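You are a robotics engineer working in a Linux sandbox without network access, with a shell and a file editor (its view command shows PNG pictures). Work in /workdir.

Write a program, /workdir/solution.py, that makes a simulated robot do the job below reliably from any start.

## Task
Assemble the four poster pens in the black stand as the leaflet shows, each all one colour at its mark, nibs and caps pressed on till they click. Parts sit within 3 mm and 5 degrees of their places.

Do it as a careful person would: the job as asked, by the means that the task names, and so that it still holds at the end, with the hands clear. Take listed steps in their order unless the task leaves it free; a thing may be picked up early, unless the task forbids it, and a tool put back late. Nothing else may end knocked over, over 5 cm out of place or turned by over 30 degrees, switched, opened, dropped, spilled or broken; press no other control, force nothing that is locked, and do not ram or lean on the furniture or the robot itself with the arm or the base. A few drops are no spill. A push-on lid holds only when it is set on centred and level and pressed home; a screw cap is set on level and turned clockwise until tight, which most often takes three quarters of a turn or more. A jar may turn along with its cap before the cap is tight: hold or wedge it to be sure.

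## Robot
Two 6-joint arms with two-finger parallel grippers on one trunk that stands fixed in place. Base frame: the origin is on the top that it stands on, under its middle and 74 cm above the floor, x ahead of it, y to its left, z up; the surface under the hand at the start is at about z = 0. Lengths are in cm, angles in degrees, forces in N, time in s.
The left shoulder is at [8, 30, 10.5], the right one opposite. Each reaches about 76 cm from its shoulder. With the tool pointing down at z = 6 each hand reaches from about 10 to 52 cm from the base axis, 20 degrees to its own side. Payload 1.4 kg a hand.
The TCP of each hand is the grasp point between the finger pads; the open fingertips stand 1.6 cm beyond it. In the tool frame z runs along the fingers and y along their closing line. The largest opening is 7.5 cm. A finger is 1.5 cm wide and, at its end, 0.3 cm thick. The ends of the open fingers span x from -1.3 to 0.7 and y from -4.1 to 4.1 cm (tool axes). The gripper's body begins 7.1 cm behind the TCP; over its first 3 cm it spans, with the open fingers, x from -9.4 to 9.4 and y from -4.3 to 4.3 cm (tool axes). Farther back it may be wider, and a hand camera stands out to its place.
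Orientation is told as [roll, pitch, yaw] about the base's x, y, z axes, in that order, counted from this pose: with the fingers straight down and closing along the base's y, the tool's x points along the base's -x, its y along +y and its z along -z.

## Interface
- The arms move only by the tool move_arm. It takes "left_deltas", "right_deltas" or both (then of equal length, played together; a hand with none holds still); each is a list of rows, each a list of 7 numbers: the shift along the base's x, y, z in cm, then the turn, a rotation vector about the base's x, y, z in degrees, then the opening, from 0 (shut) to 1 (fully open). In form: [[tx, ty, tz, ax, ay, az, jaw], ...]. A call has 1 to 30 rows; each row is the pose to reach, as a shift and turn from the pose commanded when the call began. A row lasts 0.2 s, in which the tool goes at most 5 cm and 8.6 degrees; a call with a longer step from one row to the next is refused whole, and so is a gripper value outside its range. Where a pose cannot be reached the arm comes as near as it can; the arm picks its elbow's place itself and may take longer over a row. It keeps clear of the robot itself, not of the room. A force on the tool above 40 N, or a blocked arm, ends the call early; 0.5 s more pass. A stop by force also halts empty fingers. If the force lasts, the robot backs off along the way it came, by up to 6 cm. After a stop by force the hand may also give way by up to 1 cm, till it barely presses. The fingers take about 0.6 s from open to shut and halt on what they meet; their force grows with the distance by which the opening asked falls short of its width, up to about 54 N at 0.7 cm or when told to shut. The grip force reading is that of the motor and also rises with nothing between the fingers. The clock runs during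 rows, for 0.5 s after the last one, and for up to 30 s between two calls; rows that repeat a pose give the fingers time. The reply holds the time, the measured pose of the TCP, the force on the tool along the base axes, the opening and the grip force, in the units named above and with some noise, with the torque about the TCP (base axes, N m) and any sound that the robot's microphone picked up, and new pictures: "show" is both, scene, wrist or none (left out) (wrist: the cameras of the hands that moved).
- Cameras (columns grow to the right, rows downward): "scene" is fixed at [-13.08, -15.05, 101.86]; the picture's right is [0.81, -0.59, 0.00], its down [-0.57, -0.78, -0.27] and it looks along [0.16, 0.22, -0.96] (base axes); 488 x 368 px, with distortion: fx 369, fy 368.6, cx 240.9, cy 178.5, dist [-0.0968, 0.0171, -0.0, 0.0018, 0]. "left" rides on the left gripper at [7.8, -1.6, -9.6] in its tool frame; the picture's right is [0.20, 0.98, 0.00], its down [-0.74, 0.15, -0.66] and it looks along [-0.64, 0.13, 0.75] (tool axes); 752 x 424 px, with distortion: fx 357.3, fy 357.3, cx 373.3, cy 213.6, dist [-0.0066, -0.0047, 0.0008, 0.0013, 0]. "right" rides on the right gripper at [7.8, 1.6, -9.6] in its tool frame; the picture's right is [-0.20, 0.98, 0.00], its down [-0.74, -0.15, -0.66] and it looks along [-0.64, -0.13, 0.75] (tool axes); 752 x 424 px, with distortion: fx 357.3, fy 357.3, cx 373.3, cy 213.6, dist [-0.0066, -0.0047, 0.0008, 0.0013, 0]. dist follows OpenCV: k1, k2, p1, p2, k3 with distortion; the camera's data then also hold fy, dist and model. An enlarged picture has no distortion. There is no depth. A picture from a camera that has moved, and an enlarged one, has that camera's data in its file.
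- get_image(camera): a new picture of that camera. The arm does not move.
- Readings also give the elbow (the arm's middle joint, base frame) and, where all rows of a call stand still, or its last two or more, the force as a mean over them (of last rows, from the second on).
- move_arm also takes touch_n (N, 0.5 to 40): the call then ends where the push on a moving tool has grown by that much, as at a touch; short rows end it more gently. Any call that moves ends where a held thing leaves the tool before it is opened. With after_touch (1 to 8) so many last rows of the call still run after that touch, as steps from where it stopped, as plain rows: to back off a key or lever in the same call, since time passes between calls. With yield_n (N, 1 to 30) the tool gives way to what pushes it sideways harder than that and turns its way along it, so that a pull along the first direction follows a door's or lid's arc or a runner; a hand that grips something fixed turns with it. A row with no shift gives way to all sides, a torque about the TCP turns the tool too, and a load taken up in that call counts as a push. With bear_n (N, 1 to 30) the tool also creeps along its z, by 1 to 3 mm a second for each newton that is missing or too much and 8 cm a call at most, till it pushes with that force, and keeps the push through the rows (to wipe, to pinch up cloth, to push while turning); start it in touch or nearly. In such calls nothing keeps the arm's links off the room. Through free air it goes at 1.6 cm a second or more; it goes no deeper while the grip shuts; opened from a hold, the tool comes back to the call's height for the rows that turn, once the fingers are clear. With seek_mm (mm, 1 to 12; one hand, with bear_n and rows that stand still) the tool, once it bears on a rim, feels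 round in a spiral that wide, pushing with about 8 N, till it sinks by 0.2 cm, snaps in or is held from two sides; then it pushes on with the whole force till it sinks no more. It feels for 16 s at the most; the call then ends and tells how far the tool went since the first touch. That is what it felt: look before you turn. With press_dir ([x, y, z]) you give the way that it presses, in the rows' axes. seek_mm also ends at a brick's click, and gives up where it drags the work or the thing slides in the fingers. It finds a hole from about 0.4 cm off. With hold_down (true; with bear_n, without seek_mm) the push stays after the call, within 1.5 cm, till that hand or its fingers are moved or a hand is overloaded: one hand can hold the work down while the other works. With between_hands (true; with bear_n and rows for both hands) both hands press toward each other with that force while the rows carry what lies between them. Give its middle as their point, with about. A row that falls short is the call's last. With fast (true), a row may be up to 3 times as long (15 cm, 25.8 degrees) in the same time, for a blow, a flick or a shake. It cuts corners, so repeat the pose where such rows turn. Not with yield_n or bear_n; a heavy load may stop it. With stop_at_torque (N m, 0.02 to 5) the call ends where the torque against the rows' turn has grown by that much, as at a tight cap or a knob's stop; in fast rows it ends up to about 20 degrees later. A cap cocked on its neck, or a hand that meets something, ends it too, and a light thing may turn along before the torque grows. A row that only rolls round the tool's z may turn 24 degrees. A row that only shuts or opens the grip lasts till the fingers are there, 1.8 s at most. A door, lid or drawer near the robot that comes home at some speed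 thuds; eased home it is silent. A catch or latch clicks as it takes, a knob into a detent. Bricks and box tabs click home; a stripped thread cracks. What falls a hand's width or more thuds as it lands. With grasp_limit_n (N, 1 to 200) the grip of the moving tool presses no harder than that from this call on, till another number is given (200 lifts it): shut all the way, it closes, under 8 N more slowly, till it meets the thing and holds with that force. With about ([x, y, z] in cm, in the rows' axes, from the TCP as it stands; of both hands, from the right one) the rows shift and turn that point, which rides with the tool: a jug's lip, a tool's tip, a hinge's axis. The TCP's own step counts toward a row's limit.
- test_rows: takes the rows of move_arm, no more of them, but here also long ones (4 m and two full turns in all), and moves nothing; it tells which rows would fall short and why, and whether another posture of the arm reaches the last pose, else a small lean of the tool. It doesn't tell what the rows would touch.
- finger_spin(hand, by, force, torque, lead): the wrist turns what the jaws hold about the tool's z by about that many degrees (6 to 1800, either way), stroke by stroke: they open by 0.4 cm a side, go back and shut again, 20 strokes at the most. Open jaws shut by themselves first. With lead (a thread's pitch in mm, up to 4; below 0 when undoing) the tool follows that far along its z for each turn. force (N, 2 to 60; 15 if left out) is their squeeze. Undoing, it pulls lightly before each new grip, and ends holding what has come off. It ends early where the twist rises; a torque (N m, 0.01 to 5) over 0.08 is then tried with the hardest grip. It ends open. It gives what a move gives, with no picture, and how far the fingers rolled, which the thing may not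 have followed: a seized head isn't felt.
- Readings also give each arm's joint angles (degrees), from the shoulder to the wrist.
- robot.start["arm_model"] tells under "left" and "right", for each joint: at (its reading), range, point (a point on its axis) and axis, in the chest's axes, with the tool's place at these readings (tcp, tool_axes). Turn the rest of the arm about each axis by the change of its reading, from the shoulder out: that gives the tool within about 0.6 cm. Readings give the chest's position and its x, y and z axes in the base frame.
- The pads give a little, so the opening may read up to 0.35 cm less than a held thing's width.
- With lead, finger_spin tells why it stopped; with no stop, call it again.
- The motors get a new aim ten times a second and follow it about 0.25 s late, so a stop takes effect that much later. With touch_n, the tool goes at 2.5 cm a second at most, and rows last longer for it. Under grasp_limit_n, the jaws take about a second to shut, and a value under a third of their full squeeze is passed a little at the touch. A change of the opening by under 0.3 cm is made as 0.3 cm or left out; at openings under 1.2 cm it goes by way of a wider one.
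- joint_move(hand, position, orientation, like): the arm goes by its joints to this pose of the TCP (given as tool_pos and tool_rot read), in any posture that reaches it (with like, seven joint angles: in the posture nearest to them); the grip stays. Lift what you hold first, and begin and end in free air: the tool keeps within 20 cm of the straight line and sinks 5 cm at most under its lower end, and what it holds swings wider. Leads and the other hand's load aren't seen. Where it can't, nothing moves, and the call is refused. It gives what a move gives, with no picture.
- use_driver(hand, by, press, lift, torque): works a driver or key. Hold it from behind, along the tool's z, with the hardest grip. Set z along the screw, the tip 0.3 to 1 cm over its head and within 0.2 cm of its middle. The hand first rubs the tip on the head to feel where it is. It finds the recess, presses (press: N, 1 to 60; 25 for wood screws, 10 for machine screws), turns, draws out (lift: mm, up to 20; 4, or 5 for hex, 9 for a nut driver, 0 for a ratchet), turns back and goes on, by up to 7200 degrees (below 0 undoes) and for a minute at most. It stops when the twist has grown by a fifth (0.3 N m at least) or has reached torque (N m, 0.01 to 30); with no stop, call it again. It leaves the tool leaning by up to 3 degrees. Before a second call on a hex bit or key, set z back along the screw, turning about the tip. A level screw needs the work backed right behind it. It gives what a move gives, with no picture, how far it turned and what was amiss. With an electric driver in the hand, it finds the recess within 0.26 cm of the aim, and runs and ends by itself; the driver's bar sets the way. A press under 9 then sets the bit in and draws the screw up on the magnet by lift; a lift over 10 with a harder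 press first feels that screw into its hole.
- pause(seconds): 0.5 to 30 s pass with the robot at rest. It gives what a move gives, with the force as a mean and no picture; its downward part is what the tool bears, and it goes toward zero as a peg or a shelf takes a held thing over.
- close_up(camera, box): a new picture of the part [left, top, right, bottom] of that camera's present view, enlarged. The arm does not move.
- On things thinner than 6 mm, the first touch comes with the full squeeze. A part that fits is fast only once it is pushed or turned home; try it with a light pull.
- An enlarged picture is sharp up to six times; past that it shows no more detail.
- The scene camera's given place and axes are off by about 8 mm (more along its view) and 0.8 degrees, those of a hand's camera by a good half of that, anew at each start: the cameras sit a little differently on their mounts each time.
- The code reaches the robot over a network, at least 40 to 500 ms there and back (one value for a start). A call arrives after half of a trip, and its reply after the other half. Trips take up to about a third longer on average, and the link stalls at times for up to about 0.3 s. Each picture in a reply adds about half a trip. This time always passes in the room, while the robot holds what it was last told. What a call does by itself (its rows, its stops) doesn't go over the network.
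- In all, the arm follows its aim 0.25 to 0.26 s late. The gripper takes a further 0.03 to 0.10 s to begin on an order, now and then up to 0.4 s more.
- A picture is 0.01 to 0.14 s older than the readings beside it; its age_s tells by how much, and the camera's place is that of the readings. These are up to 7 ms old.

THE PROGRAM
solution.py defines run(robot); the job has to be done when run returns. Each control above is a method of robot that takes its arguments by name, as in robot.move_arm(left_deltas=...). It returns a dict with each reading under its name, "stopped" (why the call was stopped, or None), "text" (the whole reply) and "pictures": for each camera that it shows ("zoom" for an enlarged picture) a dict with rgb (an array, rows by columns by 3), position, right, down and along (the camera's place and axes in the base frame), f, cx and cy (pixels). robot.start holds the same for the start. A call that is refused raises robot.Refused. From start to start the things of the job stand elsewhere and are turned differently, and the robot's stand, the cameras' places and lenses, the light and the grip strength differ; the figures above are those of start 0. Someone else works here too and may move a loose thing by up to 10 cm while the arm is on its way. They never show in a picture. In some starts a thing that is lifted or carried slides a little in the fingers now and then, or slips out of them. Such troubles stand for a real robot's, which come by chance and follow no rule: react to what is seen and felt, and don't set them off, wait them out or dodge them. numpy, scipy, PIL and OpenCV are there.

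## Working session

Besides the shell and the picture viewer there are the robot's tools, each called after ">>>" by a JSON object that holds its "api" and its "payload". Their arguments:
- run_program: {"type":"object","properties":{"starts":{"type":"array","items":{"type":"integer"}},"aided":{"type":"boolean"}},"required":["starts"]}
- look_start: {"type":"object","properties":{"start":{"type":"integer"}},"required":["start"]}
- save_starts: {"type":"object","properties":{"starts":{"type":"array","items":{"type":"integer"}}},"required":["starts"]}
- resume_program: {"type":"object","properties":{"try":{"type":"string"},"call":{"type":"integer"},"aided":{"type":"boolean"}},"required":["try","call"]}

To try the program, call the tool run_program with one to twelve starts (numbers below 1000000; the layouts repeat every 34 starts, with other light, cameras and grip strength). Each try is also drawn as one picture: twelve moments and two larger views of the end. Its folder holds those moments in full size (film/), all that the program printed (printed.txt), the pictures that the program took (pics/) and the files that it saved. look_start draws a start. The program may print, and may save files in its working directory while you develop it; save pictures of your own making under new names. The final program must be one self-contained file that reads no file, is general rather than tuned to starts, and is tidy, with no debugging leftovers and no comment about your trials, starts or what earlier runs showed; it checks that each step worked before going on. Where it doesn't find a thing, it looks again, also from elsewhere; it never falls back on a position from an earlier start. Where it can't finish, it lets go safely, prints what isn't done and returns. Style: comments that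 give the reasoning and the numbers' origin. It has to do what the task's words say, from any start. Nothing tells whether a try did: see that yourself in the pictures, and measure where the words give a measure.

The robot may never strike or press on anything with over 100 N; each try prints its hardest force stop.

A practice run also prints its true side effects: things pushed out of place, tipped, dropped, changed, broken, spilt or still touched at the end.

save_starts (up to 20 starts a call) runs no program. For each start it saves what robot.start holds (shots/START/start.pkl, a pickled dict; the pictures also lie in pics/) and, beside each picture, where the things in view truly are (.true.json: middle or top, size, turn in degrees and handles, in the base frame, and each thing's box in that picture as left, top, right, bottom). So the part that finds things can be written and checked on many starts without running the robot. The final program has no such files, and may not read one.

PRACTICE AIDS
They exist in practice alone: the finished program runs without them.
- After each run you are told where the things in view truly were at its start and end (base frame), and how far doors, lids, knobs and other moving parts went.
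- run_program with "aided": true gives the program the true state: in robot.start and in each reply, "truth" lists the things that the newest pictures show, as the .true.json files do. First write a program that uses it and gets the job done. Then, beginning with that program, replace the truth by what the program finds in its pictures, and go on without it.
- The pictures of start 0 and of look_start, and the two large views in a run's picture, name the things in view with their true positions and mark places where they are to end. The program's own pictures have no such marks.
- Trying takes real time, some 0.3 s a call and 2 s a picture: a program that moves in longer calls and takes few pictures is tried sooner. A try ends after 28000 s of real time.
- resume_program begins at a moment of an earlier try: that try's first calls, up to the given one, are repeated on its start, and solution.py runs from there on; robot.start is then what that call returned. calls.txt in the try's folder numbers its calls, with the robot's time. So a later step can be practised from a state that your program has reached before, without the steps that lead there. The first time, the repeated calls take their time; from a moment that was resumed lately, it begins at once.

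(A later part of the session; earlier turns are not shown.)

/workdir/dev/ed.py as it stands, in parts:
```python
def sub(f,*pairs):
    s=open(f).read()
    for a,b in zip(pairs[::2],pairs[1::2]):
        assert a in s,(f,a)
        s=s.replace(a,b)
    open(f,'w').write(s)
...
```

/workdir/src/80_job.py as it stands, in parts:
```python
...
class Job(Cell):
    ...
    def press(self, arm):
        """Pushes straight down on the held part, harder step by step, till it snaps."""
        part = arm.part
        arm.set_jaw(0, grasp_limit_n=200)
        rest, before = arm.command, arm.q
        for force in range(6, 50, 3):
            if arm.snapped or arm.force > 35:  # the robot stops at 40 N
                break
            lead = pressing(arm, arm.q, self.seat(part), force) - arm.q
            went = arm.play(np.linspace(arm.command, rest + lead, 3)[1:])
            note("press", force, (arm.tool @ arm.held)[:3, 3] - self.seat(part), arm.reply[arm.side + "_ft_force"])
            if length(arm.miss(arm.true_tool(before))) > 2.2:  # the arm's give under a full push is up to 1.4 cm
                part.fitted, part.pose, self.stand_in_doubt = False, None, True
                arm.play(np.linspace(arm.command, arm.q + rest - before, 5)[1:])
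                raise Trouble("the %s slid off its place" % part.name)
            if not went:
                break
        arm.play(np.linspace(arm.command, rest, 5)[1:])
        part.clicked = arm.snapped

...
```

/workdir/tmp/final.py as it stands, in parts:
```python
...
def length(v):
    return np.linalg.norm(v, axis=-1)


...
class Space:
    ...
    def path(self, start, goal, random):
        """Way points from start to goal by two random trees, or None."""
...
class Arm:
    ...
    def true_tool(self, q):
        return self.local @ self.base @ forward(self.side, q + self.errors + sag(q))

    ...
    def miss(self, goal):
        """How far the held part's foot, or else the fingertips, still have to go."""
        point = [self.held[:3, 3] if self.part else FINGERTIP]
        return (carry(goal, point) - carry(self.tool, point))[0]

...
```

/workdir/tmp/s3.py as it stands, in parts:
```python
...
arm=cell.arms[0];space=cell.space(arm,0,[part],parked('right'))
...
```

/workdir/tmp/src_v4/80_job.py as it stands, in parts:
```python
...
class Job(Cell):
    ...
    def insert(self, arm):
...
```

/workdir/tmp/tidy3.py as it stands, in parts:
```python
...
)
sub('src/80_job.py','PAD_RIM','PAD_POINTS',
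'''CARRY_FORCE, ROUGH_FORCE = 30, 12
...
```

```bash
cd /workdir; grep -h "TROUBLE" runs/041_*/log.txt | cut -c1-120 | sort | uniq -c; grep -n "slid off" -B3 -A22 runs/041_start223/log.txt | cut -c1-150 | head -70
```

```text
      1 TROUBLE the fingers missed the blue cap 
      4 TROUBLE the green cap slid off its place 
      4 TROUBLE the green nib slid off its place 
      4 TROUBLE the yellow cap slid off its place 
      4 TROUBLE the yellow nib slid off its place 
422-   miss (7 1 -6) (-5 3 -8) (-4 -2 5) (2 -1 6)
423-in [ 0.  0. -0.] [-0.02  0.01  0.19] 0.6 ahead -0.02
424-press 6 [-0.05  0.07  0.13] [-0.4, -1.6, 5.3]
425:TROUBLE the yellow nib slid off its place 
426-   miss (3 -20 13) (6 4 13) (-4 -5 -7)
427-anchor stand f0.82 n218 [-0.05 -0.05  0.02  0.09  0.19  0.  ]
428-anchor stand f0.71 n129 [ 0.03  0.   -0.04  0.14 -0.08 -0.19]
429-target #53 yellow barrel m0.85 f0.92 n339 [18.93 12.17  1.12] tilt 0.5
430-   moved [ 0.04  0.05  0.   -0.09  0.11 -0.  ]
431-held #53 yellow nib m0.74 f0.87 n126 [19.01 11.91 12.29] tilt 0.7
432-   moved in hand [ 0.05  0.01 -0.03  0.06 -0.41  0.  ] off [ 0.12 -0.33  2.77]
433-   miss (2 0 12) (4 -4 2) (4 7 -2)
434-target #54 yellow barrel m0.91 f0.98 n148 [18.93 12.13  1.13] tilt 0.5
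435-   moved [ 0.   -0.03  0.01  0.02 -0.02  0.  ]
436-doubt #54 yellow nib m0.68 f0.78 n126 [18.82 12.21 10.72] tilt 0.4
437-held #54 yellow nib m0.68 f0.78 n126 [18.82 12.21 10.72] tilt 0.4
438-   moved in hand [-0.05 -0.01  0.03 -0.1   0.44 -0.  ] off [-0.07 -0.    1.19]
439-   miss (5 -6 0) (-5 -8 -15) (-1 -3 -2) (7 -1 0)
440-in [ 0.  0. -0.] [-0.07  0.01  0.25] -0.3 ahead -0.06
441-press 6 [-0.04  0.02  0.14] [0.1, -0.5, 5.0]
442-press 9 [0.08 0.02 0.11] [-0.4, -0.4, 10.8]
443-press 12 [ 0.03 -0.01  0.07] [0.1, 0.0, 12.3]
444-press 15 [0.01 0.08 0.06] [1.3, -0.9, 14.6]
445-press 18 [ 0.02  0.09 -0.1 ] [-0.5, 0.4, 16.4]
446-press 21 [ 0.03  0.1  -0.16] [0.6, 0.2, 19.7]
447-  TEXT heard: snap
--
504-   miss (11 -3 -2) (1 10 -5) (-8 1 5) (-2 -3 1) (2 -7 -4)
505-grip 1.22 50.9 [ 0.03 -0.06 -0.04]
506-press 6 [-0.15  0.37  0.13] [-0.8, -0.1, 5.6]
507:TROUBLE the green nib slid off its place 
508-   miss (17 -16 38) (4 -10 2) (-5 13 -5)
509-anchor stand f0.90 n186 [-0.08  0.   -0.    0.13  0.22 -0.05]
510-anchor stand f0.79 n106 [ 0.09  0.03 -0.03  0.13 -0.1  -0.31]
511-target #62 green barrel m0.84 f0.91 n328 [23.43 14.37  1.12] tilt 0.3
512-   moved [-0.06  0.13 -0.01 -0.37  0.11 -0.  ]
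513-held #62 green nib m0.76 f0.83 n126 [23.35 14.24 12.23] tilt 1.3
514-   moved in hand [-0.02  0.06  0.04 -0.05 -1.43  0.  ] off [-0.04 -0.15  2.72]
515-   miss (5 14 -13) (4 0 2) (-9 1 3)
516-target #63 green barrel m0.91 f0.99 n144 [23.46 14.4   1.12] tilt 0.4
517-   moved [ 0.02  0.03  0.   -0.08  0.02  0.  ]
518-held #63 green nib m0.77 f0.86 n125 [23.49 14.38 10.62] tilt 0.3
519-   moved in hand [ 0.01  0.   -0.02 -0.01  0.18  0.  ] off [ 0.07 -0.06  1.1 ]
520-   miss (3 1 13) (1 -7 -2) (-7 4 -7) (-4 -3 -14)
521-in [ 0.  0. -0.] [0.04 0.03 0.39] 0.2 ahead 0.02
522-press 6 [0.03 0.06 0.16] [-0.4, -0.4, 5.9]
523-press 9 [0.02 0.08 0.13] [-0.1, -0.8, 8.6]
524-press 12 [0.02 0.09 0.11] [0.2, -0.2, 11.7]
525-press 15 [0.02 0.08 0.07] [0.3, 0.7, 15.0]
526-press 18 [-0.    0.06  0.05] [-0.3, 1.2, 16.4]
527-  TEXT heard: snap
528-press 21 [ 0.04  0.11 -0.03] [-0.3, 0.2, 19.5]
529-   miss (8 -6 16) (9 -4 -11)
--
657-   miss (6 12 -19) (-3 14 19) (7 -10 -4) (1 8 -9) (-14 -5 6)
658-grip 1.87 50.9 [-0.15 -0.05  0.05]
659-press 6 [0.   0.08 0.08] [0.0, -1.2, 5.7]
660:TROUBLE the yellow cap slid off its place 
661-   miss (28 -21 29) (-9 1 0) (13 -11 15) (-5 9 -18)
662-anchor stand f0.84 n240 [-0.07 -0.03 -0.01  0.2   0.29 -0.04]
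663-anchor stand f0.84 n109 [ 0.05 -0.01 -0.    0.21 -0.12 -0.13]
664-target #82 yellow nib m0.83 f0.87 n257 [18.87 12.27  9.6 ] tilt 0.3
665-   moved [-0.04 -0.14 -0.   -0.47 -0.46  0.  ]
666-held #82 yellow cap m0.99 f1.00 n65 [19.04 12.28 15.56] tilt 1.4
667-   moved in hand [-0.02  0.07 -0.    0.11 -0.79 -0.  ] off [ 0.18 -0.01  4.88]
668-   miss (-3 -4 -11) (2 -3 11) (3 -2 0)
669-target #83 yellow nib m0.80 f0.86 n132 [18.86 12.27  9.61] tilt 0.3
670-   moved [-0.01 -0.    0.01  0.05  0.07 -0.  ]
671-held #83 yellow cap m0.96 f0.97 n65 [18.83 12.32 14.04] tilt 0.4
672-   moved in hand [-0.01  0.    0.01  0.13 -0.38  0.  ] off [-0.03  0.04  3.35]
```

```bash
cd /workdir && python3 - <<'E'
import sys;sys.path.insert(0,'dev')
from ed import sub
sub('src/80_job.py','''            if length(arm.miss(arm.true_tool(before))) > 2.2:  # the arm's give under a full push is up to 1.4 cm
''','''            if length(arm.miss(arm.true_tool(before))) > 2.2 and not arm.snapped:  # a push bends the arm by 1.4 cm
''')
E
python3 dev/final.py && mkdir -p tmp/src_v10 && cp src/*.py tmp/src_v10/ && cp solution.py tmp/final_v10.py && grep -n -i -E "\b(start [0-9]|trial|earlier run|debug|todo|truth|open\(|pickle|note\b)" solution.py; sed -n 1,420p solution.py
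```

```text
unused local finger_outline _at
undefined set()
2750 lines; over 120: 0 over 130: 0 max 120
"""Assembles four poster pens in their stand, in the leaflet's order: barrels, cores, nibs, caps.

The fingertips lie millimetres and degrees from where the joints' readings put them, and the parts
fit with about a millimetre of play. So everything is measured with the hand cameras:

1. Each camera's place on its hand is found from the fingers in its own pictures.
2. The stand is sought; pictures of it from many postures calibrate both arms.
3. The leaflet, the racks and the sixteen parts are found by fitting their outlines to the pictures.
4. For each part a grip is planned that leaves room both to take it and to put it in. A part that
   lies awkwardly is first put down elsewhere, or shoved into the open.
5. The held part and its place are measured in one picture, so that the arm's errors cancel. The part
   is lowered in small steps; a nib or a cap is then pressed till the microphone hears it snap.

Each step is checked, by the grip's width, the depth reached, the sound or a picture. One that fails
raises Trouble; the part is then looked for anew and the step is tried again.

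Lengths are in cm, angles in degrees and forces in N. A cost only ranks options: its weights are set
by hand, about 1 for a slight drawback and 4 or more for one that may spoil the step.
"""

import contextlib
import dataclasses
import functools
import itertools

import cv2
import numpy as np
from scipy.optimize import least_squares
from scipy.spatial import KDTree
from scipy.spatial.transform import Rotation

# ------------------------------------------------------------------------------------------------
# Poses (4 x 4 matrices; the functions also take whole arrays of them)
# ------------------------------------------------------------------------------------------------

X, Y, Z = np.eye(3)


def pose(rotation=np.eye(3), place=(0, 0, 0)):
    rotation, place = np.asarray(rotation, float), np.asarray(place, float)
    out = np.zeros(np.broadcast_shapes(rotation.shape[:-2], place.shape[:-1]) + (4, 4))
    out[..., :3, :3], out[..., :3, 3], out[..., 3, 3] = rotation, place, 1
    return out


def shift(place):
    return pose(place=place)


def turn(axis, degrees):
    """Pose(s) turned about the coordinate axis 0, 1 or 2."""
    angle = np.radians(degrees)
    out = np.zeros(np.shape(angle) + (4, 4)) + np.eye(4)
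    i, j = (axis + 1) % 3, (axis + 2) % 3
    out[..., i, i] = out[..., j, j] = np.cos(angle)
    out[..., j, i], out[..., i, j] = np.sin(angle), -np.sin(angle)
    return out


def inverse(a):
    return np.linalg.inv(a)


def carry(a, points):
    """Points (n x 3) taken through the pose(s) a."""
    return np.asarray(points, float) @ np.swapaxes(a[..., :3, :3], -1, -2) + a[..., None, :3, 3]


def twist(six):
    """The pose of a shift and a rotation vector."""
    six = np.asarray(six, float)
    return pose(Rotation.from_rotvec(six[..., 3:], degrees=True).as_matrix(), six[..., :3])


def untwist(a):
    return np.concatenate([a[..., :3, 3], Rotation.from_matrix(a[..., :3, :3]).as_rotvec(degrees=True)], -1)


def step_between(a, b):
    """Shift and turn, both in base axes, that lead from pose a to pose b."""
    return untwist(pose(b[..., :3, :3] @ np.swapaxes(a[..., :3, :3], -1, -2), b[..., :3, 3] - a[..., :3, 3]))


def stepped(a, six):
    """The pose a after such a shift and turn."""
    move = twist(six)
    return pose(move[..., :3, :3] @ a[..., :3, :3], a[..., :3, 3] + move[..., :3, 3])


def length(v):
    return np.linalg.norm(v, axis=-1)


def unit(v):
    return v / np.maximum(length(v), 1e-12)[..., None]


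def angle_between(u, v):
    return np.degrees(np.arccos(np.clip((unit(u) * unit(v)).sum(-1), -1, 1)))


def along(axis, place):
    """A pose at place whose z is the given axis and whose y is level."""
    axis = unit(np.asarray(axis, float))
    heading = np.degrees(np.arctan2(axis[..., 1], axis[..., 0]))
    return shift(place) @ turn(2, heading) @ turn(1, angle_between(axis, Z))


def grid(*axes):
    """All combinations of the given values, one in each row."""
    return np.stack(np.meshgrid(*axes, indexing="ij"), -1).reshape(-1, len(axes)).astype(float)


# ------------------------------------------------------------------------------------------------
# The arms' kinematics. Lengths and ranges are those of robot.start["arm_model"], with the joints
# counted alike for both arms: heading, shoulder, elbow, wrist pitch, wrist side tilt, roll.
# ------------------------------------------------------------------------------------------------

SIDES = {"left": 1, "right": -1}
FINGERS_DOWN = pose(np.diag([-1.0, 1.0, -1.0]))
UPPER_ARM, FOREARM, WRIST = 26.4, np.hypot(24.5, 6.0), 7.4
FOREARM_BEND = np.degrees(np.arctan2(6.0, 24.5))
WRIST_TO_TCP = np.array([4.4, 0, 16.63])
# The wrist's side tilt stays 10 degrees short of its range, where it is singular; the heading keeps
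# the arms off what is behind the robot.
JOINT_RANGE = np.array([[-125, 125], [-60, 100], [25, 175], [-88, 88], [-78, 78], [-118, 118]], float)
# Servo stiffness in N cm per degree: 80 and 10 N m/rad, from the force that a lead of the command gives.
STIFFNESS = np.radians([8000, 8000, 8000, 1000, 1000, 1000])
# What the links bend beyond the reading, in degrees per N cm, measured with the hand cameras.
GIVE = np.array([3, 3, 3, 35, 40, 40]) * 1e-4


def links(side, q):
    """The frames after each of the six joints, and the tool's frame."""
    q = np.asarray(q, float)
    heading = shift([6, 30 * SIDES[side], 10.5]) @ turn(2, q[..., 0])
    shoulder = heading @ shift([2, 0, 0]) @ turn(1, q[..., 1])
    elbow = shoulder @ shift([0, 0, UPPER_ARM]) @ turn(1, q[..., 2] - FOREARM_BEND)
    pitch = elbow @ shift([0, 0, FOREARM]) @ turn(1, q[..., 3] + FOREARM_BEND - 180)
    tilt = pitch @ shift([0, 0, -WRIST]) @ turn(0, q[..., 4])
    roll = tilt @ turn(2, q[..., 5])
    return heading, shoulder, elbow, pitch, tilt, roll, roll @ FINGERS_DOWN @ shift(WRIST_TO_TCP)


def forward(side, q):
    return links(side, q)[-1]


def backward(side, tool):
    """Joint angles for the tool pose(s); NaN where it is out of reach."""
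    wrist = tool[..., :3, 3] - tool[..., :3, :3] @ WRIST_TO_TCP - [6, 30 * SIDES[side], 10.5]
    heading = np.degrees(np.arctan2(wrist[..., 1], wrist[..., 0]))
    m = turn(2, -heading) @ tool @ FINGERS_DOWN
    pitch = np.arctan2(m[..., 0, 2], m[..., 2, 2]) + np.pi
    out = np.hypot(wrist[..., 0], wrist[..., 1]) - 2 - WRIST * np.sin(pitch)
    up = wrist[..., 2] - WRIST * np.cos(pitch)
    cosine = (out**2 + up**2 - UPPER_ARM**2 - FOREARM**2) / (2 * UPPER_ARM * FOREARM)
    bend = np.arccos(np.where(abs(cosine) < 1, cosine, np.nan))
    shoulder = np.arctan2(out, up) - np.arctan2(FOREARM * np.sin(bend), UPPER_ARM + FOREARM * np.cos(bend))
    elbow = bend + np.radians(FOREARM_BEND)
    angles = [np.radians(heading), shoulder, elbow, pitch - shoulder - elbow,
              -np.arcsin(np.clip(m[..., 1, 2], -1, 1)), np.arctan2(m[..., 1, 0], m[..., 1, 1])]
    return np.degrees(np.stack(angles, -1))


def joint_room(q):
    """Degrees left to the nearest end of a joint's range, or till the wrist is 5 cm from the first
    joint's axis, where the arm is singular too (a degree of the shoulder moves it half a centimetre)."""
    out = 2 + np.sin(np.radians(np.cumsum(q[..., 1:4], -1) - [0, FOREARM_BEND, 0])) @ [UPPER_ARM, FOREARM, WRIST]
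    to_stop = np.minimum(q - JOINT_RANGE[:, 0], JOINT_RANGE[:, 1] - q).min(-1)
    return np.nan_to_num(np.minimum(to_stop, 2 * (out - 5)), nan=-99)


def torques(frames, point, force):
    """The joint torques (N cm) with which the arm exerts this force at this point."""
    return np.stack([(f[..., :3, axis] * np.cross(point - f[..., :3, 3], force)).sum(-1)
                     for f, axis in zip(frames, (2, 1, 1, 1, 0, 2))], -1)


def sag(q):
    """How far the joints give under the hand's weight (about 12 N, 6 cm past the wrist), unread."""
    frames = links("left", q)
    return -GIVE * torques(frames, carry(frames[5], [[0, 0, -6]])[..., 0, :], 12 * Z)


# ------------------------------------------------------------------------------------------------
# Clearance and path planning. The arm is a cloud of balls (x, y, z, radius); the room is boxes and
# rods with a signed distance. The hand's shape was measured in pictures of it from the side.
# ------------------------------------------------------------------------------------------------

FINGER_FRONT = 0.6  # tool x of the fingers' straight edge, on the camera's side
FINGER_Z = np.array([1.6, 1.45, 1.0, 0.0, -1.0, -1.5, -2.0, -3.0, -4.0, -5.0, -5.3, -6.2])
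FINGER_BACK = np.array([-0.65, -0.8, -1.2, -2.05, -3.0, -3.45, -3.9, -4.95, -6.3, -8.7, -9.5, -9.5])
FINGER_THICK = np.array([0.2, 0.29, 0.38, 0.55, 0.72, 0.88, 1.09, 1.5, 1.91, 2.32, 2.45, 2.45])
FINGERTIP, FULL_OPENING = np.array([0, 0, 1.6]), 7.5
HAND_TRAVEL = np.array([0.7, 0.7, 0.6, 0.45, 0.35, 0.22])  # the most, in cm for a degree of each joint


def finger_at(z):
    """Back edge and thickness of a finger at the tool's z."""
    return np.interp(-z, -FINGER_Z, FINGER_BACK), np.interp(-z, -FINGER_Z, FINGER_THICK)


def ball_chain(start, end, radius, count):
    return np.c_[np.linspace(start, end, count), np.full(count, radius)]


def hand_balls(side, opening):
    """Points on the fingers; balls for their rail, the motor, the camera's bracket and the camera."""
    balls = []
    for z in (1.6, 1.0, 0.3, -0.5, -1.4, -2.3, -3.2, -4.2, -5.2, -6.2):
        back, thick = finger_at(z)
        across = np.linspace(back, FINGER_FRONT, int((FINGER_FRONT - back) / (0.9 if z > -2 else 1.6)) + 2)
        depths = (0, thick) if z > -4.5 else (thick,)
        balls += [(x, s * (opening / 2 + d), z, 0) for x in across for s in (-1, 1) for d in depths]
    rail = np.c_[grid([-8.3, -6.3, -4.4, -2.5, -0.8], [-3.3, -1.1, 1.1, 3.3], [-7.3]), np.full(20, 1.2)]
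    camera = np.array([8.7, -1.8 * SIDES[side], -10.8])
    return np.vstack([balls, rail, ball_chain([-4.4, 0, -10], [-4.4, 0, -19], 3.1, 5),
                      ball_chain([-8, 0, -9.5], [-8, 0, -10], 2.0, 1),
                      ball_chain([-1, 0, -12.4], camera, 0.9, 7), ball_chain(camera, camera, 2.0, 1)])


# The upper arm, the forearm and the wrist, each in its link's frame.
LINK_BALLS = {1: ball_chain([0, 0, 13], [0, 0, UPPER_ARM], 3.6, 5),
              2: np.vstack([ball_chain([-4, 0, 0], [0, 0, FOREARM], 3.6, 8), [[-1, 0, 0, 5.5]]]),
              3: np.array([[6.5, 0, -WRIST, 3.6], [3, 0, -3, 3.6]])}


def arm_balls(frames, hand):
    """Centres and radii of the hand's balls, and of the other links' balls."""
    centres = np.concatenate([carry(frames[k], balls[:, :3]) for k, balls in LINK_BALLS.items()], -2)
    return (carry(frames[-1], hand[:, :3]), hand[:, 3]), (centres, np.vstack(list(LINK_BALLS.values()))[:, 3])


class Box:
    """A box, rounded by a margin all over."""

    colour = None

    def __init__(self, middle, size, margin=0.0):
        self.pose, self.into, self.half, self.margin = middle, inverse(middle), np.asarray(size) / 2, margin
        self.middle, self.span = middle[:3, 3], length(self.half) + margin

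    def distance(self, points):
        out = abs(points @ self.into[:3, :3].T + self.into[:3, 3]) - self.half
        return length(np.maximum(out, 0)) + np.minimum(out.max(-1), 0) - self.margin


class Rod:
    """A cylinder with flat ends."""

    def __init__(self, start, end, radius, colour=None):
        start, end = np.asarray(start, float), np.asarray(end, float)
        self.middle, self.axis, self.half = (start + end) / 2, unit(end - start), length(end - start) / 2
        self.radius, self.span, self.colour = radius, np.hypot(self.half, radius), colour

    def distance(self, points):
        offset = points - self.middle
        lengthwise = offset @ self.axis
        across = np.sqrt(np.maximum((offset**2).sum(-1) - lengthwise**2, 0)) - self.radius
        beyond = abs(lengthwise) - self.half
        return np.hypot(np.maximum(across, 0), np.maximum(beyond, 0)) + np.minimum(np.maximum(across, beyond), 0)


def capsule(start, end, radius):
    start, end = np.asarray(start, float), np.asarray(end, float)
    return Box(along(end - start, (start + end) / 2), (0, 0, length(end - start)), radius)


def robot_body():
    """The mast, which leans back, and the arms' feet."""
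    solids = [Rod([0, 0, 0], [0, 0, 9], 5.0), Rod([0, 0, 8], [-22, 0, 85], 2.4)]
    for y in (30, -30):
        solids += [Box(shift([5.6, y, 0.2]), (8, 20.5, 0.6)), Rod([6, y, 0], [6, y, 14], 4.2)]
    return solids


def arm_solids(frames, radius):
    """An arm as rods, for the other one to keep off. The forearm begins 4 cm behind the elbow's axis."""
    joints = [frames[k][:3, 3] for k in (1, 2, 3)] + [carry(frames[5], [[0, 0, 3]])[0]]
    hand = Box(frames[6] @ shift([0.5, 0, -6]), (21, 9, 15))
    corner = capsule(*carry(frames[2], [-4 * X, 0 * X]), radius + 0.8)
    return [Rod(a - 3 * unit(b - a), b + 3 * unit(b - a), radius) for a, b in zip(joints, joints[1:])] + [hand, corner]


# The room that the robot keeps clear of itself, by its readings (the sizes are those that test_rows
# tells): round the mast and the feet, and round the upper arm in that one's frame.
BARRED = [Box(shift([-0.3, 0, 0]), (6, 6, 14), 2.6), capsule([0, 0, 8], [-22, 0, 85], 2.3)]
BARRED += [solid for y in (30, -30)
           for solid in (Box(shift([5.6, y, 0]), (6.2, 18.6, 10), 1.2), capsule([6, y, 0], [6, y, 11], 4.4))]
BARRED_ARM = [capsule([0, 0, -0.5], [0, 0, UPPER_ARM], 4.4), capsule([0, -3.7, 0], [0, 3.7, 0], 2.3)]


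def least_gap(centres, radii, solids, room):
    """For each cloud of balls: its distance from the solids, where that is less than room."""
    centres, room = centres.astype(np.float32), room.copy()
    low, high = centres.min(1) - radii.max(), centres.max(1) + radii.max()
    for solid in solids:
        near = length(solid.middle - np.clip(solid.middle, low, high)) < solid.span + room
        if near.any():
            room[near] = np.minimum(room[near], (solid.distance(centres[near]) - radii).min(1))
    return room


class Space:
    """Clearance of one arm, with a given opening and what it holds, among fixed solids."""

    FAR = 3.0  # more clearance than this is of no interest

    def __init__(self, arm, opening, solids, barred, loaded):
        self.arm, self.solids, self.barred, self.loaded = arm, solids, barred, loaded
        self.bare = hand_balls(arm.side, opening)
        self.hand = np.vstack([self.bare, arm.part.shape.balls(arm.held)]) if loaded else self.bare

    def gaps(self, q, fingertips=True):
        """For each posture: its distances from the things and from the barred room."""
        q = np.atleast_2d(q)
        room = np.full((len(q), 2), -9.0)
        valid = np.flatnonzero(self.arm.room(q) > 0)
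        hand = self.hand if fingertips else self.hand[self.hand[:, 2] < -1.5]
        for first in range(0, len(valid), 200):  # in chunks, to save memory
            chunk = valid[first:first + 200]
            room[chunk] = np.c_[self.from_things(q[chunk], hand), self.from_barred(q[chunk])]
        return room

    def clearance(self, q, fingertips=True):
        return self.gaps(q, fingertips).min(1)

    def from_things(self, q, hand):
        """The distance from the solids and from the table."""
        room = np.full(len(q), self.FAR)
        for centres, radii in arm_balls(self.arm.true_links(q), hand):
            room = least_gap(centres, radii, self.solids, np.minimum(room, (centres[..., 2] - radii).min(1)))
        return room

    def from_barred(self, q):
        """The barred room has its own margin, so the distance from it counts double."""
        frames = links(self.arm.side, q)
        hand, arm = arm_balls(frames, self.bare)
        room = least_gap(carry(inverse(frames[1]), hand[0]), hand[1], BARRED_ARM, np.full(len(q), self.FAR / 2))
        room = least_gap(*hand, BARRED + self.barred, least_gap(*arm, BARRED[:2] + self.barred, room))
        for refused in self.arm.refused:
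            room = np.minimum(room, length((q - refused) * HAND_TRAVEL) - 1.5)
        return 2 * room

    def sweep(self, a, b):
        """Joint poses from a to b, about a centimetre of the hand's travel apart."""
        travel = length((b - a) * HAND_TRAVEL)
        return np.linspace(a, b, int(travel) + 2)

    def path(self, start, goal, random):
        """Way points from start to goal by two random trees, or None."""
        ends = np.array([start, goal])
        end_room = self.gaps(ends)

        def free(a, b):
            # 1.5 cm covers the arm's lag at speed; near a tight end, that end's clearance has to do.
            q = self.sweep(a, b)
            apart = abs(q[:, None] - ends).max(-1, keepdims=True)
            need = np.minimum(1.5, (end_room - 0.1 + 0.08 * np.maximum(apart - 2, 0)).min(1))
            return all((self.gaps(q[k::4]) >= need[k::4]).all() for k in range(min(4, len(q))))

        def branch(tree, k):
            return [] if k < 0 else branch(tree, tree[k][1]) + [tree[k][0]]

        way = [start, goal] if free(start, goal) else None
        trees = [[(start, -1)], [(goal, -1)]]
        for count in range(0 if way else 500):
            mine, other = trees[count % 2], trees[1 - count % 2]
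            # Most ways lead over the things, so the samples lean towards a raised, bent-back arm.
            aim = ends[count % 2] + random.uniform(0, 1) * (ends[1 - count % 2] - ends[count % 2])
            aim = aim + ([0, -6, -14, -14, 0, 0] + random.normal(size=6) * 12) * random.uniform(0.3, 1.5 + count / 100)
            aim = np.clip(aim, JOINT_RANGE[:, 0] + 2, JOINT_RANGE[:, 1] - 2)
            k = int(np.argmin([length(node - aim) for node, _ in mine]))
            aim = mine[k][0] + (aim - mine[k][0]) * min(1, random.uniform(10, 60) / length(aim - mine[k][0]))
            # Out of a tight spot only short steps lead, each to where there is more room.
            if count % 6 > 3 and count > 40:
                k = max(random.integers(len(mine), size=2))
                steps = mine[k][0] + random.normal(size=(40, 6)) * random.uniform(1.5, 7)
                aim = steps[self.clearance(steps).argmax()]
            if not free(mine[k][0], aim):
                continue
            mine.append((aim, k))
            j = int(np.argmin([length(node - aim) for node, _ in other]))
            if free(aim, other[j][0]):
                way = branch(mine, len(mine) - 1) + branch(other, j)[::-1]
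                way = way[::-1] if count % 2 else way
                break
        k = 0
        while way and k < len(way) - 2:
            if free(way[k], way[k + 2]):
                del way[k + 1]
            else:
                k += 1
        return self.lowered(way, free) if way and self.loaded else way

    def lowered(self, way, free):
        """The way pulled taut and down: the lower a part is when it drops, the less far it bounces."""
        way = np.vstack([self.sweep(a, b)[:-1:8] for a, b in zip(way, way[1:])] + way[-1:])
        level = self.arm.true_tool(way[[0, -1]])[:, 2, 3].max()

        def worth(three):
            height = max(self.arm.true_tool(three[1])[2, 3], level)
            return -length(np.diff(three, axis=0) * HAND_TRAVEL).sum() - 0.5 * height

        for _, k in itertools.product(range(6), range(1, len(way) - 1)):
            taut = (way[k - 1] + way[k + 1]) / 2
            sunk = [self.arm.joints_for(shift(-3 * Z) @ self.arm.true_tool(q)) for q in (taut, way[k])]
            for new in (sunk[0], taut, sunk[1]):
                better = worth([way[k - 1], new, way[k + 1]]) > worth(way[k - 1:k + 2]) + 0.1
                if better and free(way[k - 1], new) and free(new, way[k + 1]):
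                    way[k] = new
                    break
        return list(way)

# ------------------------------------------------------------------------------------------------
# Pictures, and fitting a known shape to their edges
# ------------------------------------------------------------------------------------------------

GAMMA = 1.8  # the power that makes the cameras' values about proportional to the light
```

>>> {"api": "run_program", "payload": {"starts": [224,225,227,228,229,230,231,232]}}

```text
start 224: the program ran to its end; ended at 1557 s after 762 calls; force stops 0; side effects: none; picture: runs/042_start224/film.png
truly, at the start (base frame, cm): iron pen stand middle [21.0, 6.9, 1.9], turned -12.0 degrees; red pen barrel middle [22.5, 33.5, 5.2], turned -89.0 degrees; red ink core middle [17.3, 38.4, 4.6], turned -89.0 degrees; yellow pen barrel middle [22.4, 43.5, 5.2], turned -89.0 degrees; yellow ink core middle [17.4, 28.4, 4.6], turned -89.0 degrees; green pen barrel middle [22.6, 28.5, 5.2], turned -89.0 degrees; green ink core middle [17.2, 43.4, 4.6], turned -89.0 degrees; blue pen barrel middle [22.4, 38.5, 5.2], turned -89.0 degrees; blue ink core middle [17.3, 33.4, 4.6], turned -89.0 degrees; blue pen cap middle [21.6, -9.0, 3.4], turned -90.0 degrees; barrel rack middle [19.9, 35.9, 1.2], turned -89.0 degrees; teal t-shirt middle [43.3, -48.0, 3.0], its own corners (two of the hem, then the upper outer ends) [[35.6, -45.9, 0.2], [42.2, -50.9, 0.5], [42.1, -56.6, 0.1], [37.8, -39.1, 0.1]], the middle of its top edge [53.2, -50.5, 0.9], 18% lying open; pen set leaflet middle [44.0, 8.9, 13.3], turned -88.0 degrees; nib rack middle [19.0, -11.5, 1.0], turned -90.0 degrees; aluminium riser middle [19.0, 27.3, -27.3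], turned -90.0 degrees; cream label tab middle [26.5, 32.7, -29.0], turned 0.0 degrees
truly, at the end (base frame, cm): iron pen stand middle [21.0, 6.9, 1.9], turned -12.0 degrees; yellow pen barrel middle [18.7, 7.8, 5.6], turned -124.0 degrees; green pen barrel middle [23.5, 6.9, 5.6], turned -149.0 degrees; blue pen barrel middle [28.5, 5.8, 5.6], turned -129.0 degrees; red pen cap middle [13.8, 8.9, 12.5], turned 37.0 degrees; yellow pen nib middle [18.7, 7.8, 11.5], turned -132.0 degrees; yellow pen cap middle [18.7, 7.8, 12.5], turned -128.0 degrees; green pen nib middle [23.5, 6.9, 11.5], turned -168.0 degrees; green pen cap middle [23.5, 6.9, 12.5], turned 59.0 degrees; blue pen nib middle [28.5, 5.8, 11.5], turned 6.0 degrees; blue pen cap middle [28.5, 5.8, 12.5], turned -132.0 degrees; barrel rack middle [19.9, 35.9, 1.2], turned -89.0 degrees
All four pens are assembled.

start 225: the program ran to its end; ended at 2483 s after 1224 calls; force stops 0; side effects: none; picture: runs/042_start225/film.png
truly, at the start (base frame, cm): iron pen stand middle [22.5, 32.2, 1.9], turned 3.0 degrees; red pen barrel middle [21.6, 53.0, 5.2], turned -90.0 degrees; red ink core middle [16.4, 58.0, 4.6], turned -90.0 degrees; yellow pen barrel middle [21.6, 63.0, 5.2], turned -90.0 degrees; green pen barrel middle [21.6, 48.0, 5.2], turned -90.0 degrees; green ink core middle [16.4, 63.0, 4.6], turned -90.0 degrees; blue pen barrel middle [21.6, 58.0, 5.2], turned -90.0 degrees; blue ink core middle [16.4, 53.0, 4.6], turned -90.0 degrees; red pen nib middle [13.1, -0.2, 1.3], turned -146.0 degrees; red pen cap middle [21.6, 16.0, 3.4], turned -90.0 degrees; yellow pen nib middle [16.4, 11.0, 2.7], turned -90.0 degrees; yellow pen cap middle [21.6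, 6.0, 3.4], turned -90.0 degrees; green pen nib middle [11.9, 15.5, 0.7], turned 61.0 degrees; green pen cap middle [33.4, 1.8, 1.0], turned 179.0 degrees; blue pen nib middle [16.4, 6.0, 2.7], turned -90.0 degrees; blue pen cap middle [21.6, 11.0, 3.4], turned -90.0 degrees
truly, at the end (base frame, cm): iron pen stand middle [22.5, 32.2, 1.9], turned 3.0 degrees; red pen barrel middle [14.9, 32.3, 5.6], turned -61.0 degrees; yellow pen barrel middle [20.0, 32.5, 5.6], turned -84.0 degrees; green pen barrel middle [25.0, 32.7, 5.6], turned -64.0 degrees; blue pen barrel middle [29.9, 33.0, 5.6], turned -80.0 degrees; red pen cap middle [14.9, 32.3, 12.5], turned 41.0 degrees; yellow pen cap middle [20.0, 32.5, 12.5], turned -60.0 degrees; green pen nib middle [25.0, 32.7, 11.5], turned -102.0 degrees; green pen cap middle [25.0, 32.7, 12.5], turned 35.0 degrees; blue pen nib middle [29.9, 33.0, 11.5], turned -84.0 degrees; blue pen cap middle [29.9, 33.0, 12.5], turned -74.0 degrees; barrel rack middle [19.0, 55.4, 1.2], turned -90.0 degrees
All four pens are assembled.

start 227: the program ran to its end; ended at 1574 s after 911 calls; force stops 0; side effects: none; picture: runs/042_start227/film.png
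truly, at the start (base frame, cm): iron pen stand middle [21.7, 15.0, 1.9], turned 34.0 degrees; red pen barrel middle [21.6, 33.0, 5.2], turned -90.0 degrees; red ink core middle [16.4, 38.0, 4.6], turned -90.0 degrees; yellow pen barrel middle [21.6, 43.0, 5.2], turned -90.0 degrees; yellow ink core middle [16.4, 28.0, 4.6], turned -90.0 degrees; green pen barrel middle [21.6, 28.0, 5.2], turned -90.0 degrees; blue pen barrel middle [21.6, 38.0, 5.2], turned -90.0 degrees; blue ink core middle [16.4, 33.0, 4.6], turned -90.0 degrees; red pen cap middle [23.1, -3.5, 2.3], turned -141.0 degrees; yellow pen nib middle [12.8, -5.9, 0.7], turned 108.0 degrees; yellow pen cap middle [21.6, -14.0, 3.4], turned -90.0 degrees; green pen nib middle [19.0, -0.6, 0.7], turned -6.0 degrees; blue pen nib middle [11.5, -13.6, 0.7], turned 173.0 degrees; barrel rack middle [19.0, 35.5, 1.2], turned -90.0 degrees; teal t-shirt middle [43.3, -48.0, 3.0], its own corners (two of the hem, then the upper outer ends) [[35.6, -45.9, 0.2], [42.2, -50.9, 0.5], [42.1, -56.6, 0.1], [37.8, -39.1, 0.1]], the middle of its top edge [53.2, -50.5, 0.9], 18% lying open; pen set leaflet middle [44.0, 12.0, 13.3], turned -90.0 degrees
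truly, at the end (base frame, cm): iron pen stand middle [21.7, 15.0, 1.9], turned 34.0 degrees; red pen barrel middle [15.3, 11.1, 5.6], turned 176.0 degrees; yellow pen barrel middle [19.4, 13.9, 5.6], turned -133.0 degrees; green pen barrel middle [23.5, 16.7, 5.6], turned -156.0 degrees; blue pen barrel middle [27.7, 19.5, 5.6], turned -142.0 degrees; red pen cap middle [15.3, 11.1, 12.5], turned -93.0 degrees; yellow pen cap middle [19.4, 13.9, 12.5], turned -3.0 degrees; green pen cap middle [23.5, 16.7, 12.5], turned 6.0 degrees; blue pen nib middle [27.7, 19.5, 11.5], turned -69.0 degrees; blue pen cap middle [27.7, 19.5, 12.5], turned -116.0 degrees; barrel rack middle [19.0, 35.5, 1.2], turned -90.0 degrees
All four pens are assembled.

start 228: the program ran to its end; ended at 1786 s after 897 calls; force stops 0; side effects: none; picture: runs/042_start228/film.png
truly, at the start (base frame, cm): iron pen stand middle [19.3, 9.7, 1.9], turned -13.0 degrees; red pen barrel middle [21.6, 33.0, 5.2], turned -90.0 degrees; red ink core middle [16.4, 38.0, 4.6], turned -90.0 degrees; yellow pen barrel middle [21.6, 43.0, 5.2], turned -90.0 degrees; yellow ink core middle [16.4, 28.0, 4.6], turned -90.0 degrees; green pen barrel middle [21.6, 28.0, 5.2], turned -90.0 degrees; blue pen barrel middle [21.6, 38.0, 5.2], turned -90.0 degrees; blue ink core middle [16.4, 33.0, 4.6], turned -90.0 degrees; red pen cap middle [18.0, -4.7, 2.4], turned 2.0 degrees; yellow pen nib middle [16.4, -9.0, 2.7], turned -90.0 degrees; green pen nib middle [11.3, -3.5, 0.7], turned -179.0 degrees; green pen cap middle [23.1, -24.3, 1.0], turned -104.0 degrees; blue pen nib middle [12.7, -11.0, 0.7], turned -69.0 degrees; blue pen cap middle [21.6, -9.0, 3.4], turned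 -90.0 degrees; pen set leaflet middle [43.7, 21.2, 13.3], turned -96.0 degrees; barrel rack middle [19.0, 35.5, 1.2], turned -90.0 degrees
truly, at the end (base frame, cm): iron pen stand middle [19.3, 9.7, 1.9], turned -13.0 degrees; red pen barrel middle [12.1, 11.8, 5.6], turned 163.0 degrees; yellow pen barrel middle [16.9, 10.7, 5.6], turned -174.0 degrees; green pen barrel middle [21.9, 9.6, 5.6], turned -147.0 degrees; red pen cap middle [12.1, 11.8, 12.5], turned -103.0 degrees; yellow pen cap middle [16.9, 10.7, 12.5], turned -24.0 degrees; green pen nib middle [21.9, 9.6, 11.5], turned -121.0 degrees; green pen cap middle [21.9, 9.6, 12.5], turned 166.0 degrees; blue pen cap middle [26.7, 8.5, 12.5], turned -145.0 degrees; barrel rack middle [19.0, 35.5, 1.2], turned -90.0 degrees
All four pens are assembled.

start 229: the program ran to its end; ended at 1088 s after 730 calls; force stops 0; side effects: none; picture: runs/042_start229/film.png
truly, at the start (base frame, cm): iron pen stand middle [19.6, 13.1, 1.9], turned 9.0 degrees; red pen barrel middle [21.6, 33.0, 5.2], turned -90.0 degrees; red ink core middle [16.4, 38.0, 4.6], turned -90.0 degrees; yellow pen barrel middle [21.6, 43.0, 5.2], turned -90.0 degrees; yellow ink core middle [16.4, 28.0, 4.6], turned -90.0 degrees; green pen barrel middle [21.6, 28.0, 5.2], turned -90.0 degrees; blue pen barrel middle [21.6, 38.0, 5.2], turned -90.0 degrees; blue ink core middle [16.4, 33.0, 4.6], turned -90.0 degrees; red pen nib middle [16.4, -19.0, 2.7], turned -90.0 degrees; red pen cap middle [21.6, -4.0, 3.4], turned -90.0 degrees; yellow pen nib middle [16.4, -9.0, 2.7], turned -90.0 degrees; yellow pen cap middle [21.6, -14.0, 3.4], turned -90.0 degrees; green pen nib middle [11.7, -3.5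, 0.7], turned -43.0 degrees; green pen cap middle [21.6, -19.0, 3.4], turned -90.0 degrees; blue pen nib middle [16.4, -14.0, 2.7], turned -90.0 degrees; blue pen cap middle [21.6, -9.0, 3.4], turned -90.0 degrees
truly, at the end (base frame, cm): iron pen stand middle [19.6, 13.1, 1.9], turned 9.0 degrees; red pen barrel middle [12.1, 12.3, 5.6], turned 172.0 degrees; yellow pen barrel middle [17.1, 13.1, 5.6], turned -159.0 degrees; green pen barrel middle [22.0, 14.0, 5.6], turned -172.0 degrees; blue pen barrel middle [26.9, 14.8, 5.6], turned -157.0 degrees; red pen cap middle [12.1, 12.3, 12.5], turned -134.0 degrees; yellow pen cap middle [17.1, 13.1, 12.5], turned -51.0 degrees; green pen cap middle [22.0, 14.0, 12.5], turned -19.0 degrees; blue pen nib middle [26.9, 14.8, 11.5], turned -6.0 degrees; blue pen cap middle [26.9, 14.8, 12.5], turned -114.0 degrees; barrel rack middle [19.0, 35.5, 1.2], turned -90.0 degrees
All four pens are assembled.

start 230: the program ran to its end; ended at 1777 s after 999 calls; force stops 0; side effects: none; picture: runs/042_start230/film.png
truly, at the start (base frame, cm): iron pen stand middle [17.7, 15.1, 1.9], turned -162.0 degrees; red pen barrel middle [21.6, 33.0, 5.2], turned -90.0 degrees; red ink core middle [16.4, 38.0, 4.6], turned -90.0 degrees; yellow pen barrel middle [21.6, 43.0, 5.2], turned -90.0 degrees; yellow ink core middle [16.4, 28.0, 4.6], turned -90.0 degrees; green pen barrel middle [21.6, 28.0, 5.2], turned -90.0 degrees; blue pen barrel middle [21.6, 38.0, 5.2], turned -90.0 degrees; blue ink core middle [16.4, 33.0, 4.6], turned -90.0 degrees; red pen nib middle [11.3, -15.5, 0.7], turned 133.0 degrees; red pen cap middle [21.6, -4.0, 3.4], turned -90.0 degrees; yellow pen nib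 middle [16.4, -9.0, 2.7], turned -90.0 degrees; yellow pen cap middle [23.3, -12.5, 2.4], turned 20.0 degrees; green pen nib middle [13.6, -0.7, 0.7], turned 176.0 degrees; green pen cap middle [24.5, -24.6, 1.0], turned -3.0 degrees; blue pen nib middle [16.4, -14.0, 2.7], turned -90.0 degrees; blue pen cap middle [18.0, -5.4, 2.4], turned -55.0 degrees
truly, at the end (base frame, cm): iron pen stand middle [17.7, 15.1, 1.9], turned -162.0 degrees; red pen barrel middle [25.0, 17.0, 5.6], turned -144.0 degrees; yellow pen barrel middle [20.2, 15.5, 5.6], turned -140.0 degrees; green pen barrel middle [15.4, 13.9, 5.6], turned -155.0 degrees; blue pen barrel middle [10.7, 12.4, 5.6], turned 156.0 degrees; red pen nib middle [25.0, 17.0, 11.5], turned -115.0 degrees; red pen cap middle [25.0, 17.0, 12.5], turned -80.0 degrees; yellow pen nib middle [20.2, 15.5, 11.5], turned 16.0 degrees; yellow pen cap middle [20.2, 15.5, 12.5], turned -86.0 degrees; green pen nib middle [15.4, 13.9, 11.5], turned -157.0 degrees; green pen cap middle [15.4, 13.9, 12.5], turned -45.0 degrees; blue pen nib middle [10.7, 12.4, 11.5], turned -24.0 degrees; blue pen cap middle [10.7, 12.4, 12.5], turned 134.0 degrees; barrel rack middle [19.0, 35.5, 1.2], turned -90.0 degrees
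All four pens are assembled.

start 231: the program ran to its end; ended at 1607 s after 1018 calls; force stops 0; side effects: none; picture: runs/042_start231/film.png
truly, at the start (base frame, cm): iron pen stand middle [22.8, 32.6, 1.9], turned -63.0 degrees; red pen barrel middle [22.5, 53.4, 5.2], turned -91.0 degrees; red ink core middle [17.3, 58.4, 4.6], turned -91.0 degrees; yellow pen barrel middle [22.6, 63.4, 5.2], turned -91.0 degrees; yellow ink core middle [17.2, 48.4, 4.6], turned -91.0 degrees; green pen barrel middle [22.4, 48.4, 5.2], turned -91.0 degrees; green ink core middle [17.4, 63.4, 4.6], turned -91.0 degrees; blue pen barrel middle [22.5, 58.4, 5.2], turned -91.0 degrees; blue ink core middle [17.3, 53.4, 4.6], turned -91.0 degrees; red pen nib middle [15.7, -3.2, 0.7], turned -35.0 degrees; red pen cap middle [21.6, 16.0, 3.4], turned -90.0 degrees; yellow pen nib middle [13.4, 9.3, 0.7], turned -131.0 degrees; yellow pen cap middle [20.0, 5.5, 2.4], turned -167.0 degrees; green pen nib middle [12.7, 15.6, 0.7], turned -110.0 degrees; green pen cap middle [21.6, 1.0, 3.4], turned -90.0 degrees; blue pen nib middle [11.9, 2.2, 0.7], turned -147.0 degrees
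truly, at the end (base frame, cm): iron pen stand middle [22.8, 32.6, 1.9], turned -63.0 degrees; red pen barrel middle [19.8, 39.5, 5.6], turned -36.0 degrees; yellow pen barrel middle [22.1, 35.0, 5.6], turned -77.0 degrees; green pen barrel middle [24.2, 30.6, 5.6], turned -69.0 degrees; blue pen barrel middle [26.6, 26.1, 5.6], turned -78.0 degrees; red pen nib middle [19.8, 39.5, 11.5], turned -90.0 degrees; red pen cap middle [19.8, 39.5, 12.5], turned -43.0 degrees; yellow pen nib middle [22.1, 35.0, 11.5], turned -141.0 degrees; yellow pen cap middle [22.1, 35.0, 12.5], turned -176.0 degrees; green pen nib middle [24.2, 30.6, 11.5], turned -156.0 degrees; green pen cap middle [24.2, 30.6, 12.5], turned -76.0 degrees; blue pen nib middle [26.6, 26.1, 11.5], turned -140.0 degrees; blue pen cap middle [26.6, 26.1, 12.5], turned -121.0 degrees; barrel rack middle [19.9, 55.9, 1.2], turned -91.0 degrees; pen set leaflet middle [42.7, 38.6, 13.3], turned -91.0 degrees
All four pens are assembled.

start 232: the program ran to its end; ended at 1522 s after 942 calls; force stops 0; side effects: none; picture: runs/042_start232/film.png
truly, at the start (base frame, cm): iron pen stand middle [18.2, 12.9, 1.9], turned 50.0 degrees; red pen barrel middle [21.9, 33.5, 5.2], turned -88.0 degrees; red ink core middle [16.6, 38.3, 4.6], turned -88.0 degrees; yellow pen barrel middle [21.6, 43.5, 5.2], turned -88.0 degrees; yellow ink core middle [16.8, 28.3, 4.6], turned -88.0 degrees; green pen barrel middle [22.0, 28.5, 5.2], turned -88.0 degrees; green ink core middle [16.4, 43.3, 4.6], turned -88.0 degrees; blue pen barrel middle [21.7, 38.5, 5.2], turned -88.0 degrees; blue ink core middle [16.7, 33.3, 4.6], turned -88.0 degrees; red pen cap middle [21.4, -2.5, 2.4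], turned 10.0 degrees; yellow pen nib middle [16.4, -9.0, 2.7], turned -90.0 degrees; yellow pen cap middle [25.6, -14.1, 1.0], turned -9.0 degrees; green pen nib middle [11.9, -2.7, 0.7], turned 167.0 degrees; green pen cap middle [21.6, -19.0, 3.4], turned -90.0 degrees; blue pen nib middle [12.6, -9.5, 0.7], turned 119.0 degrees; blue pen cap middle [21.6, -9.0, 3.4], turned -90.0 degrees
truly, at the end (base frame, cm): iron pen stand middle [18.2, 12.9, 1.9], turned 50.0 degrees; red pen barrel middle [13.1, 7.4, 5.6], turned 155.0 degrees; yellow pen barrel middle [16.3, 11.2, 5.6], turned -150.0 degrees; green pen barrel middle [19.4, 15.0, 5.6], turned -146.0 degrees; blue pen barrel middle [22.7, 18.9, 5.6], turned -129.0 degrees; red pen nib middle [13.1, 7.4, 11.5], turned -90.0 degrees; red pen cap middle [13.1, 7.4, 12.5], turned 124.0 degrees; yellow pen nib middle [16.3, 11.2, 11.5], turned -163.0 degrees; yellow pen cap middle [16.3, 11.2, 12.5], turned 16.0 degrees; green pen nib middle [19.4, 15.0, 11.5], turned 128.0 degrees; green pen cap middle [19.4, 15.0, 12.5], turned 10.0 degrees; blue pen nib middle [22.7, 18.9, 11.5], turned -76.0 degrees; blue pen cap middle [22.7, 18.9, 12.5], turned -133.0 degrees; barrel rack middle [19.2, 35.9, 1.2], turned -88.0 degrees
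All four pens are assembled.
```

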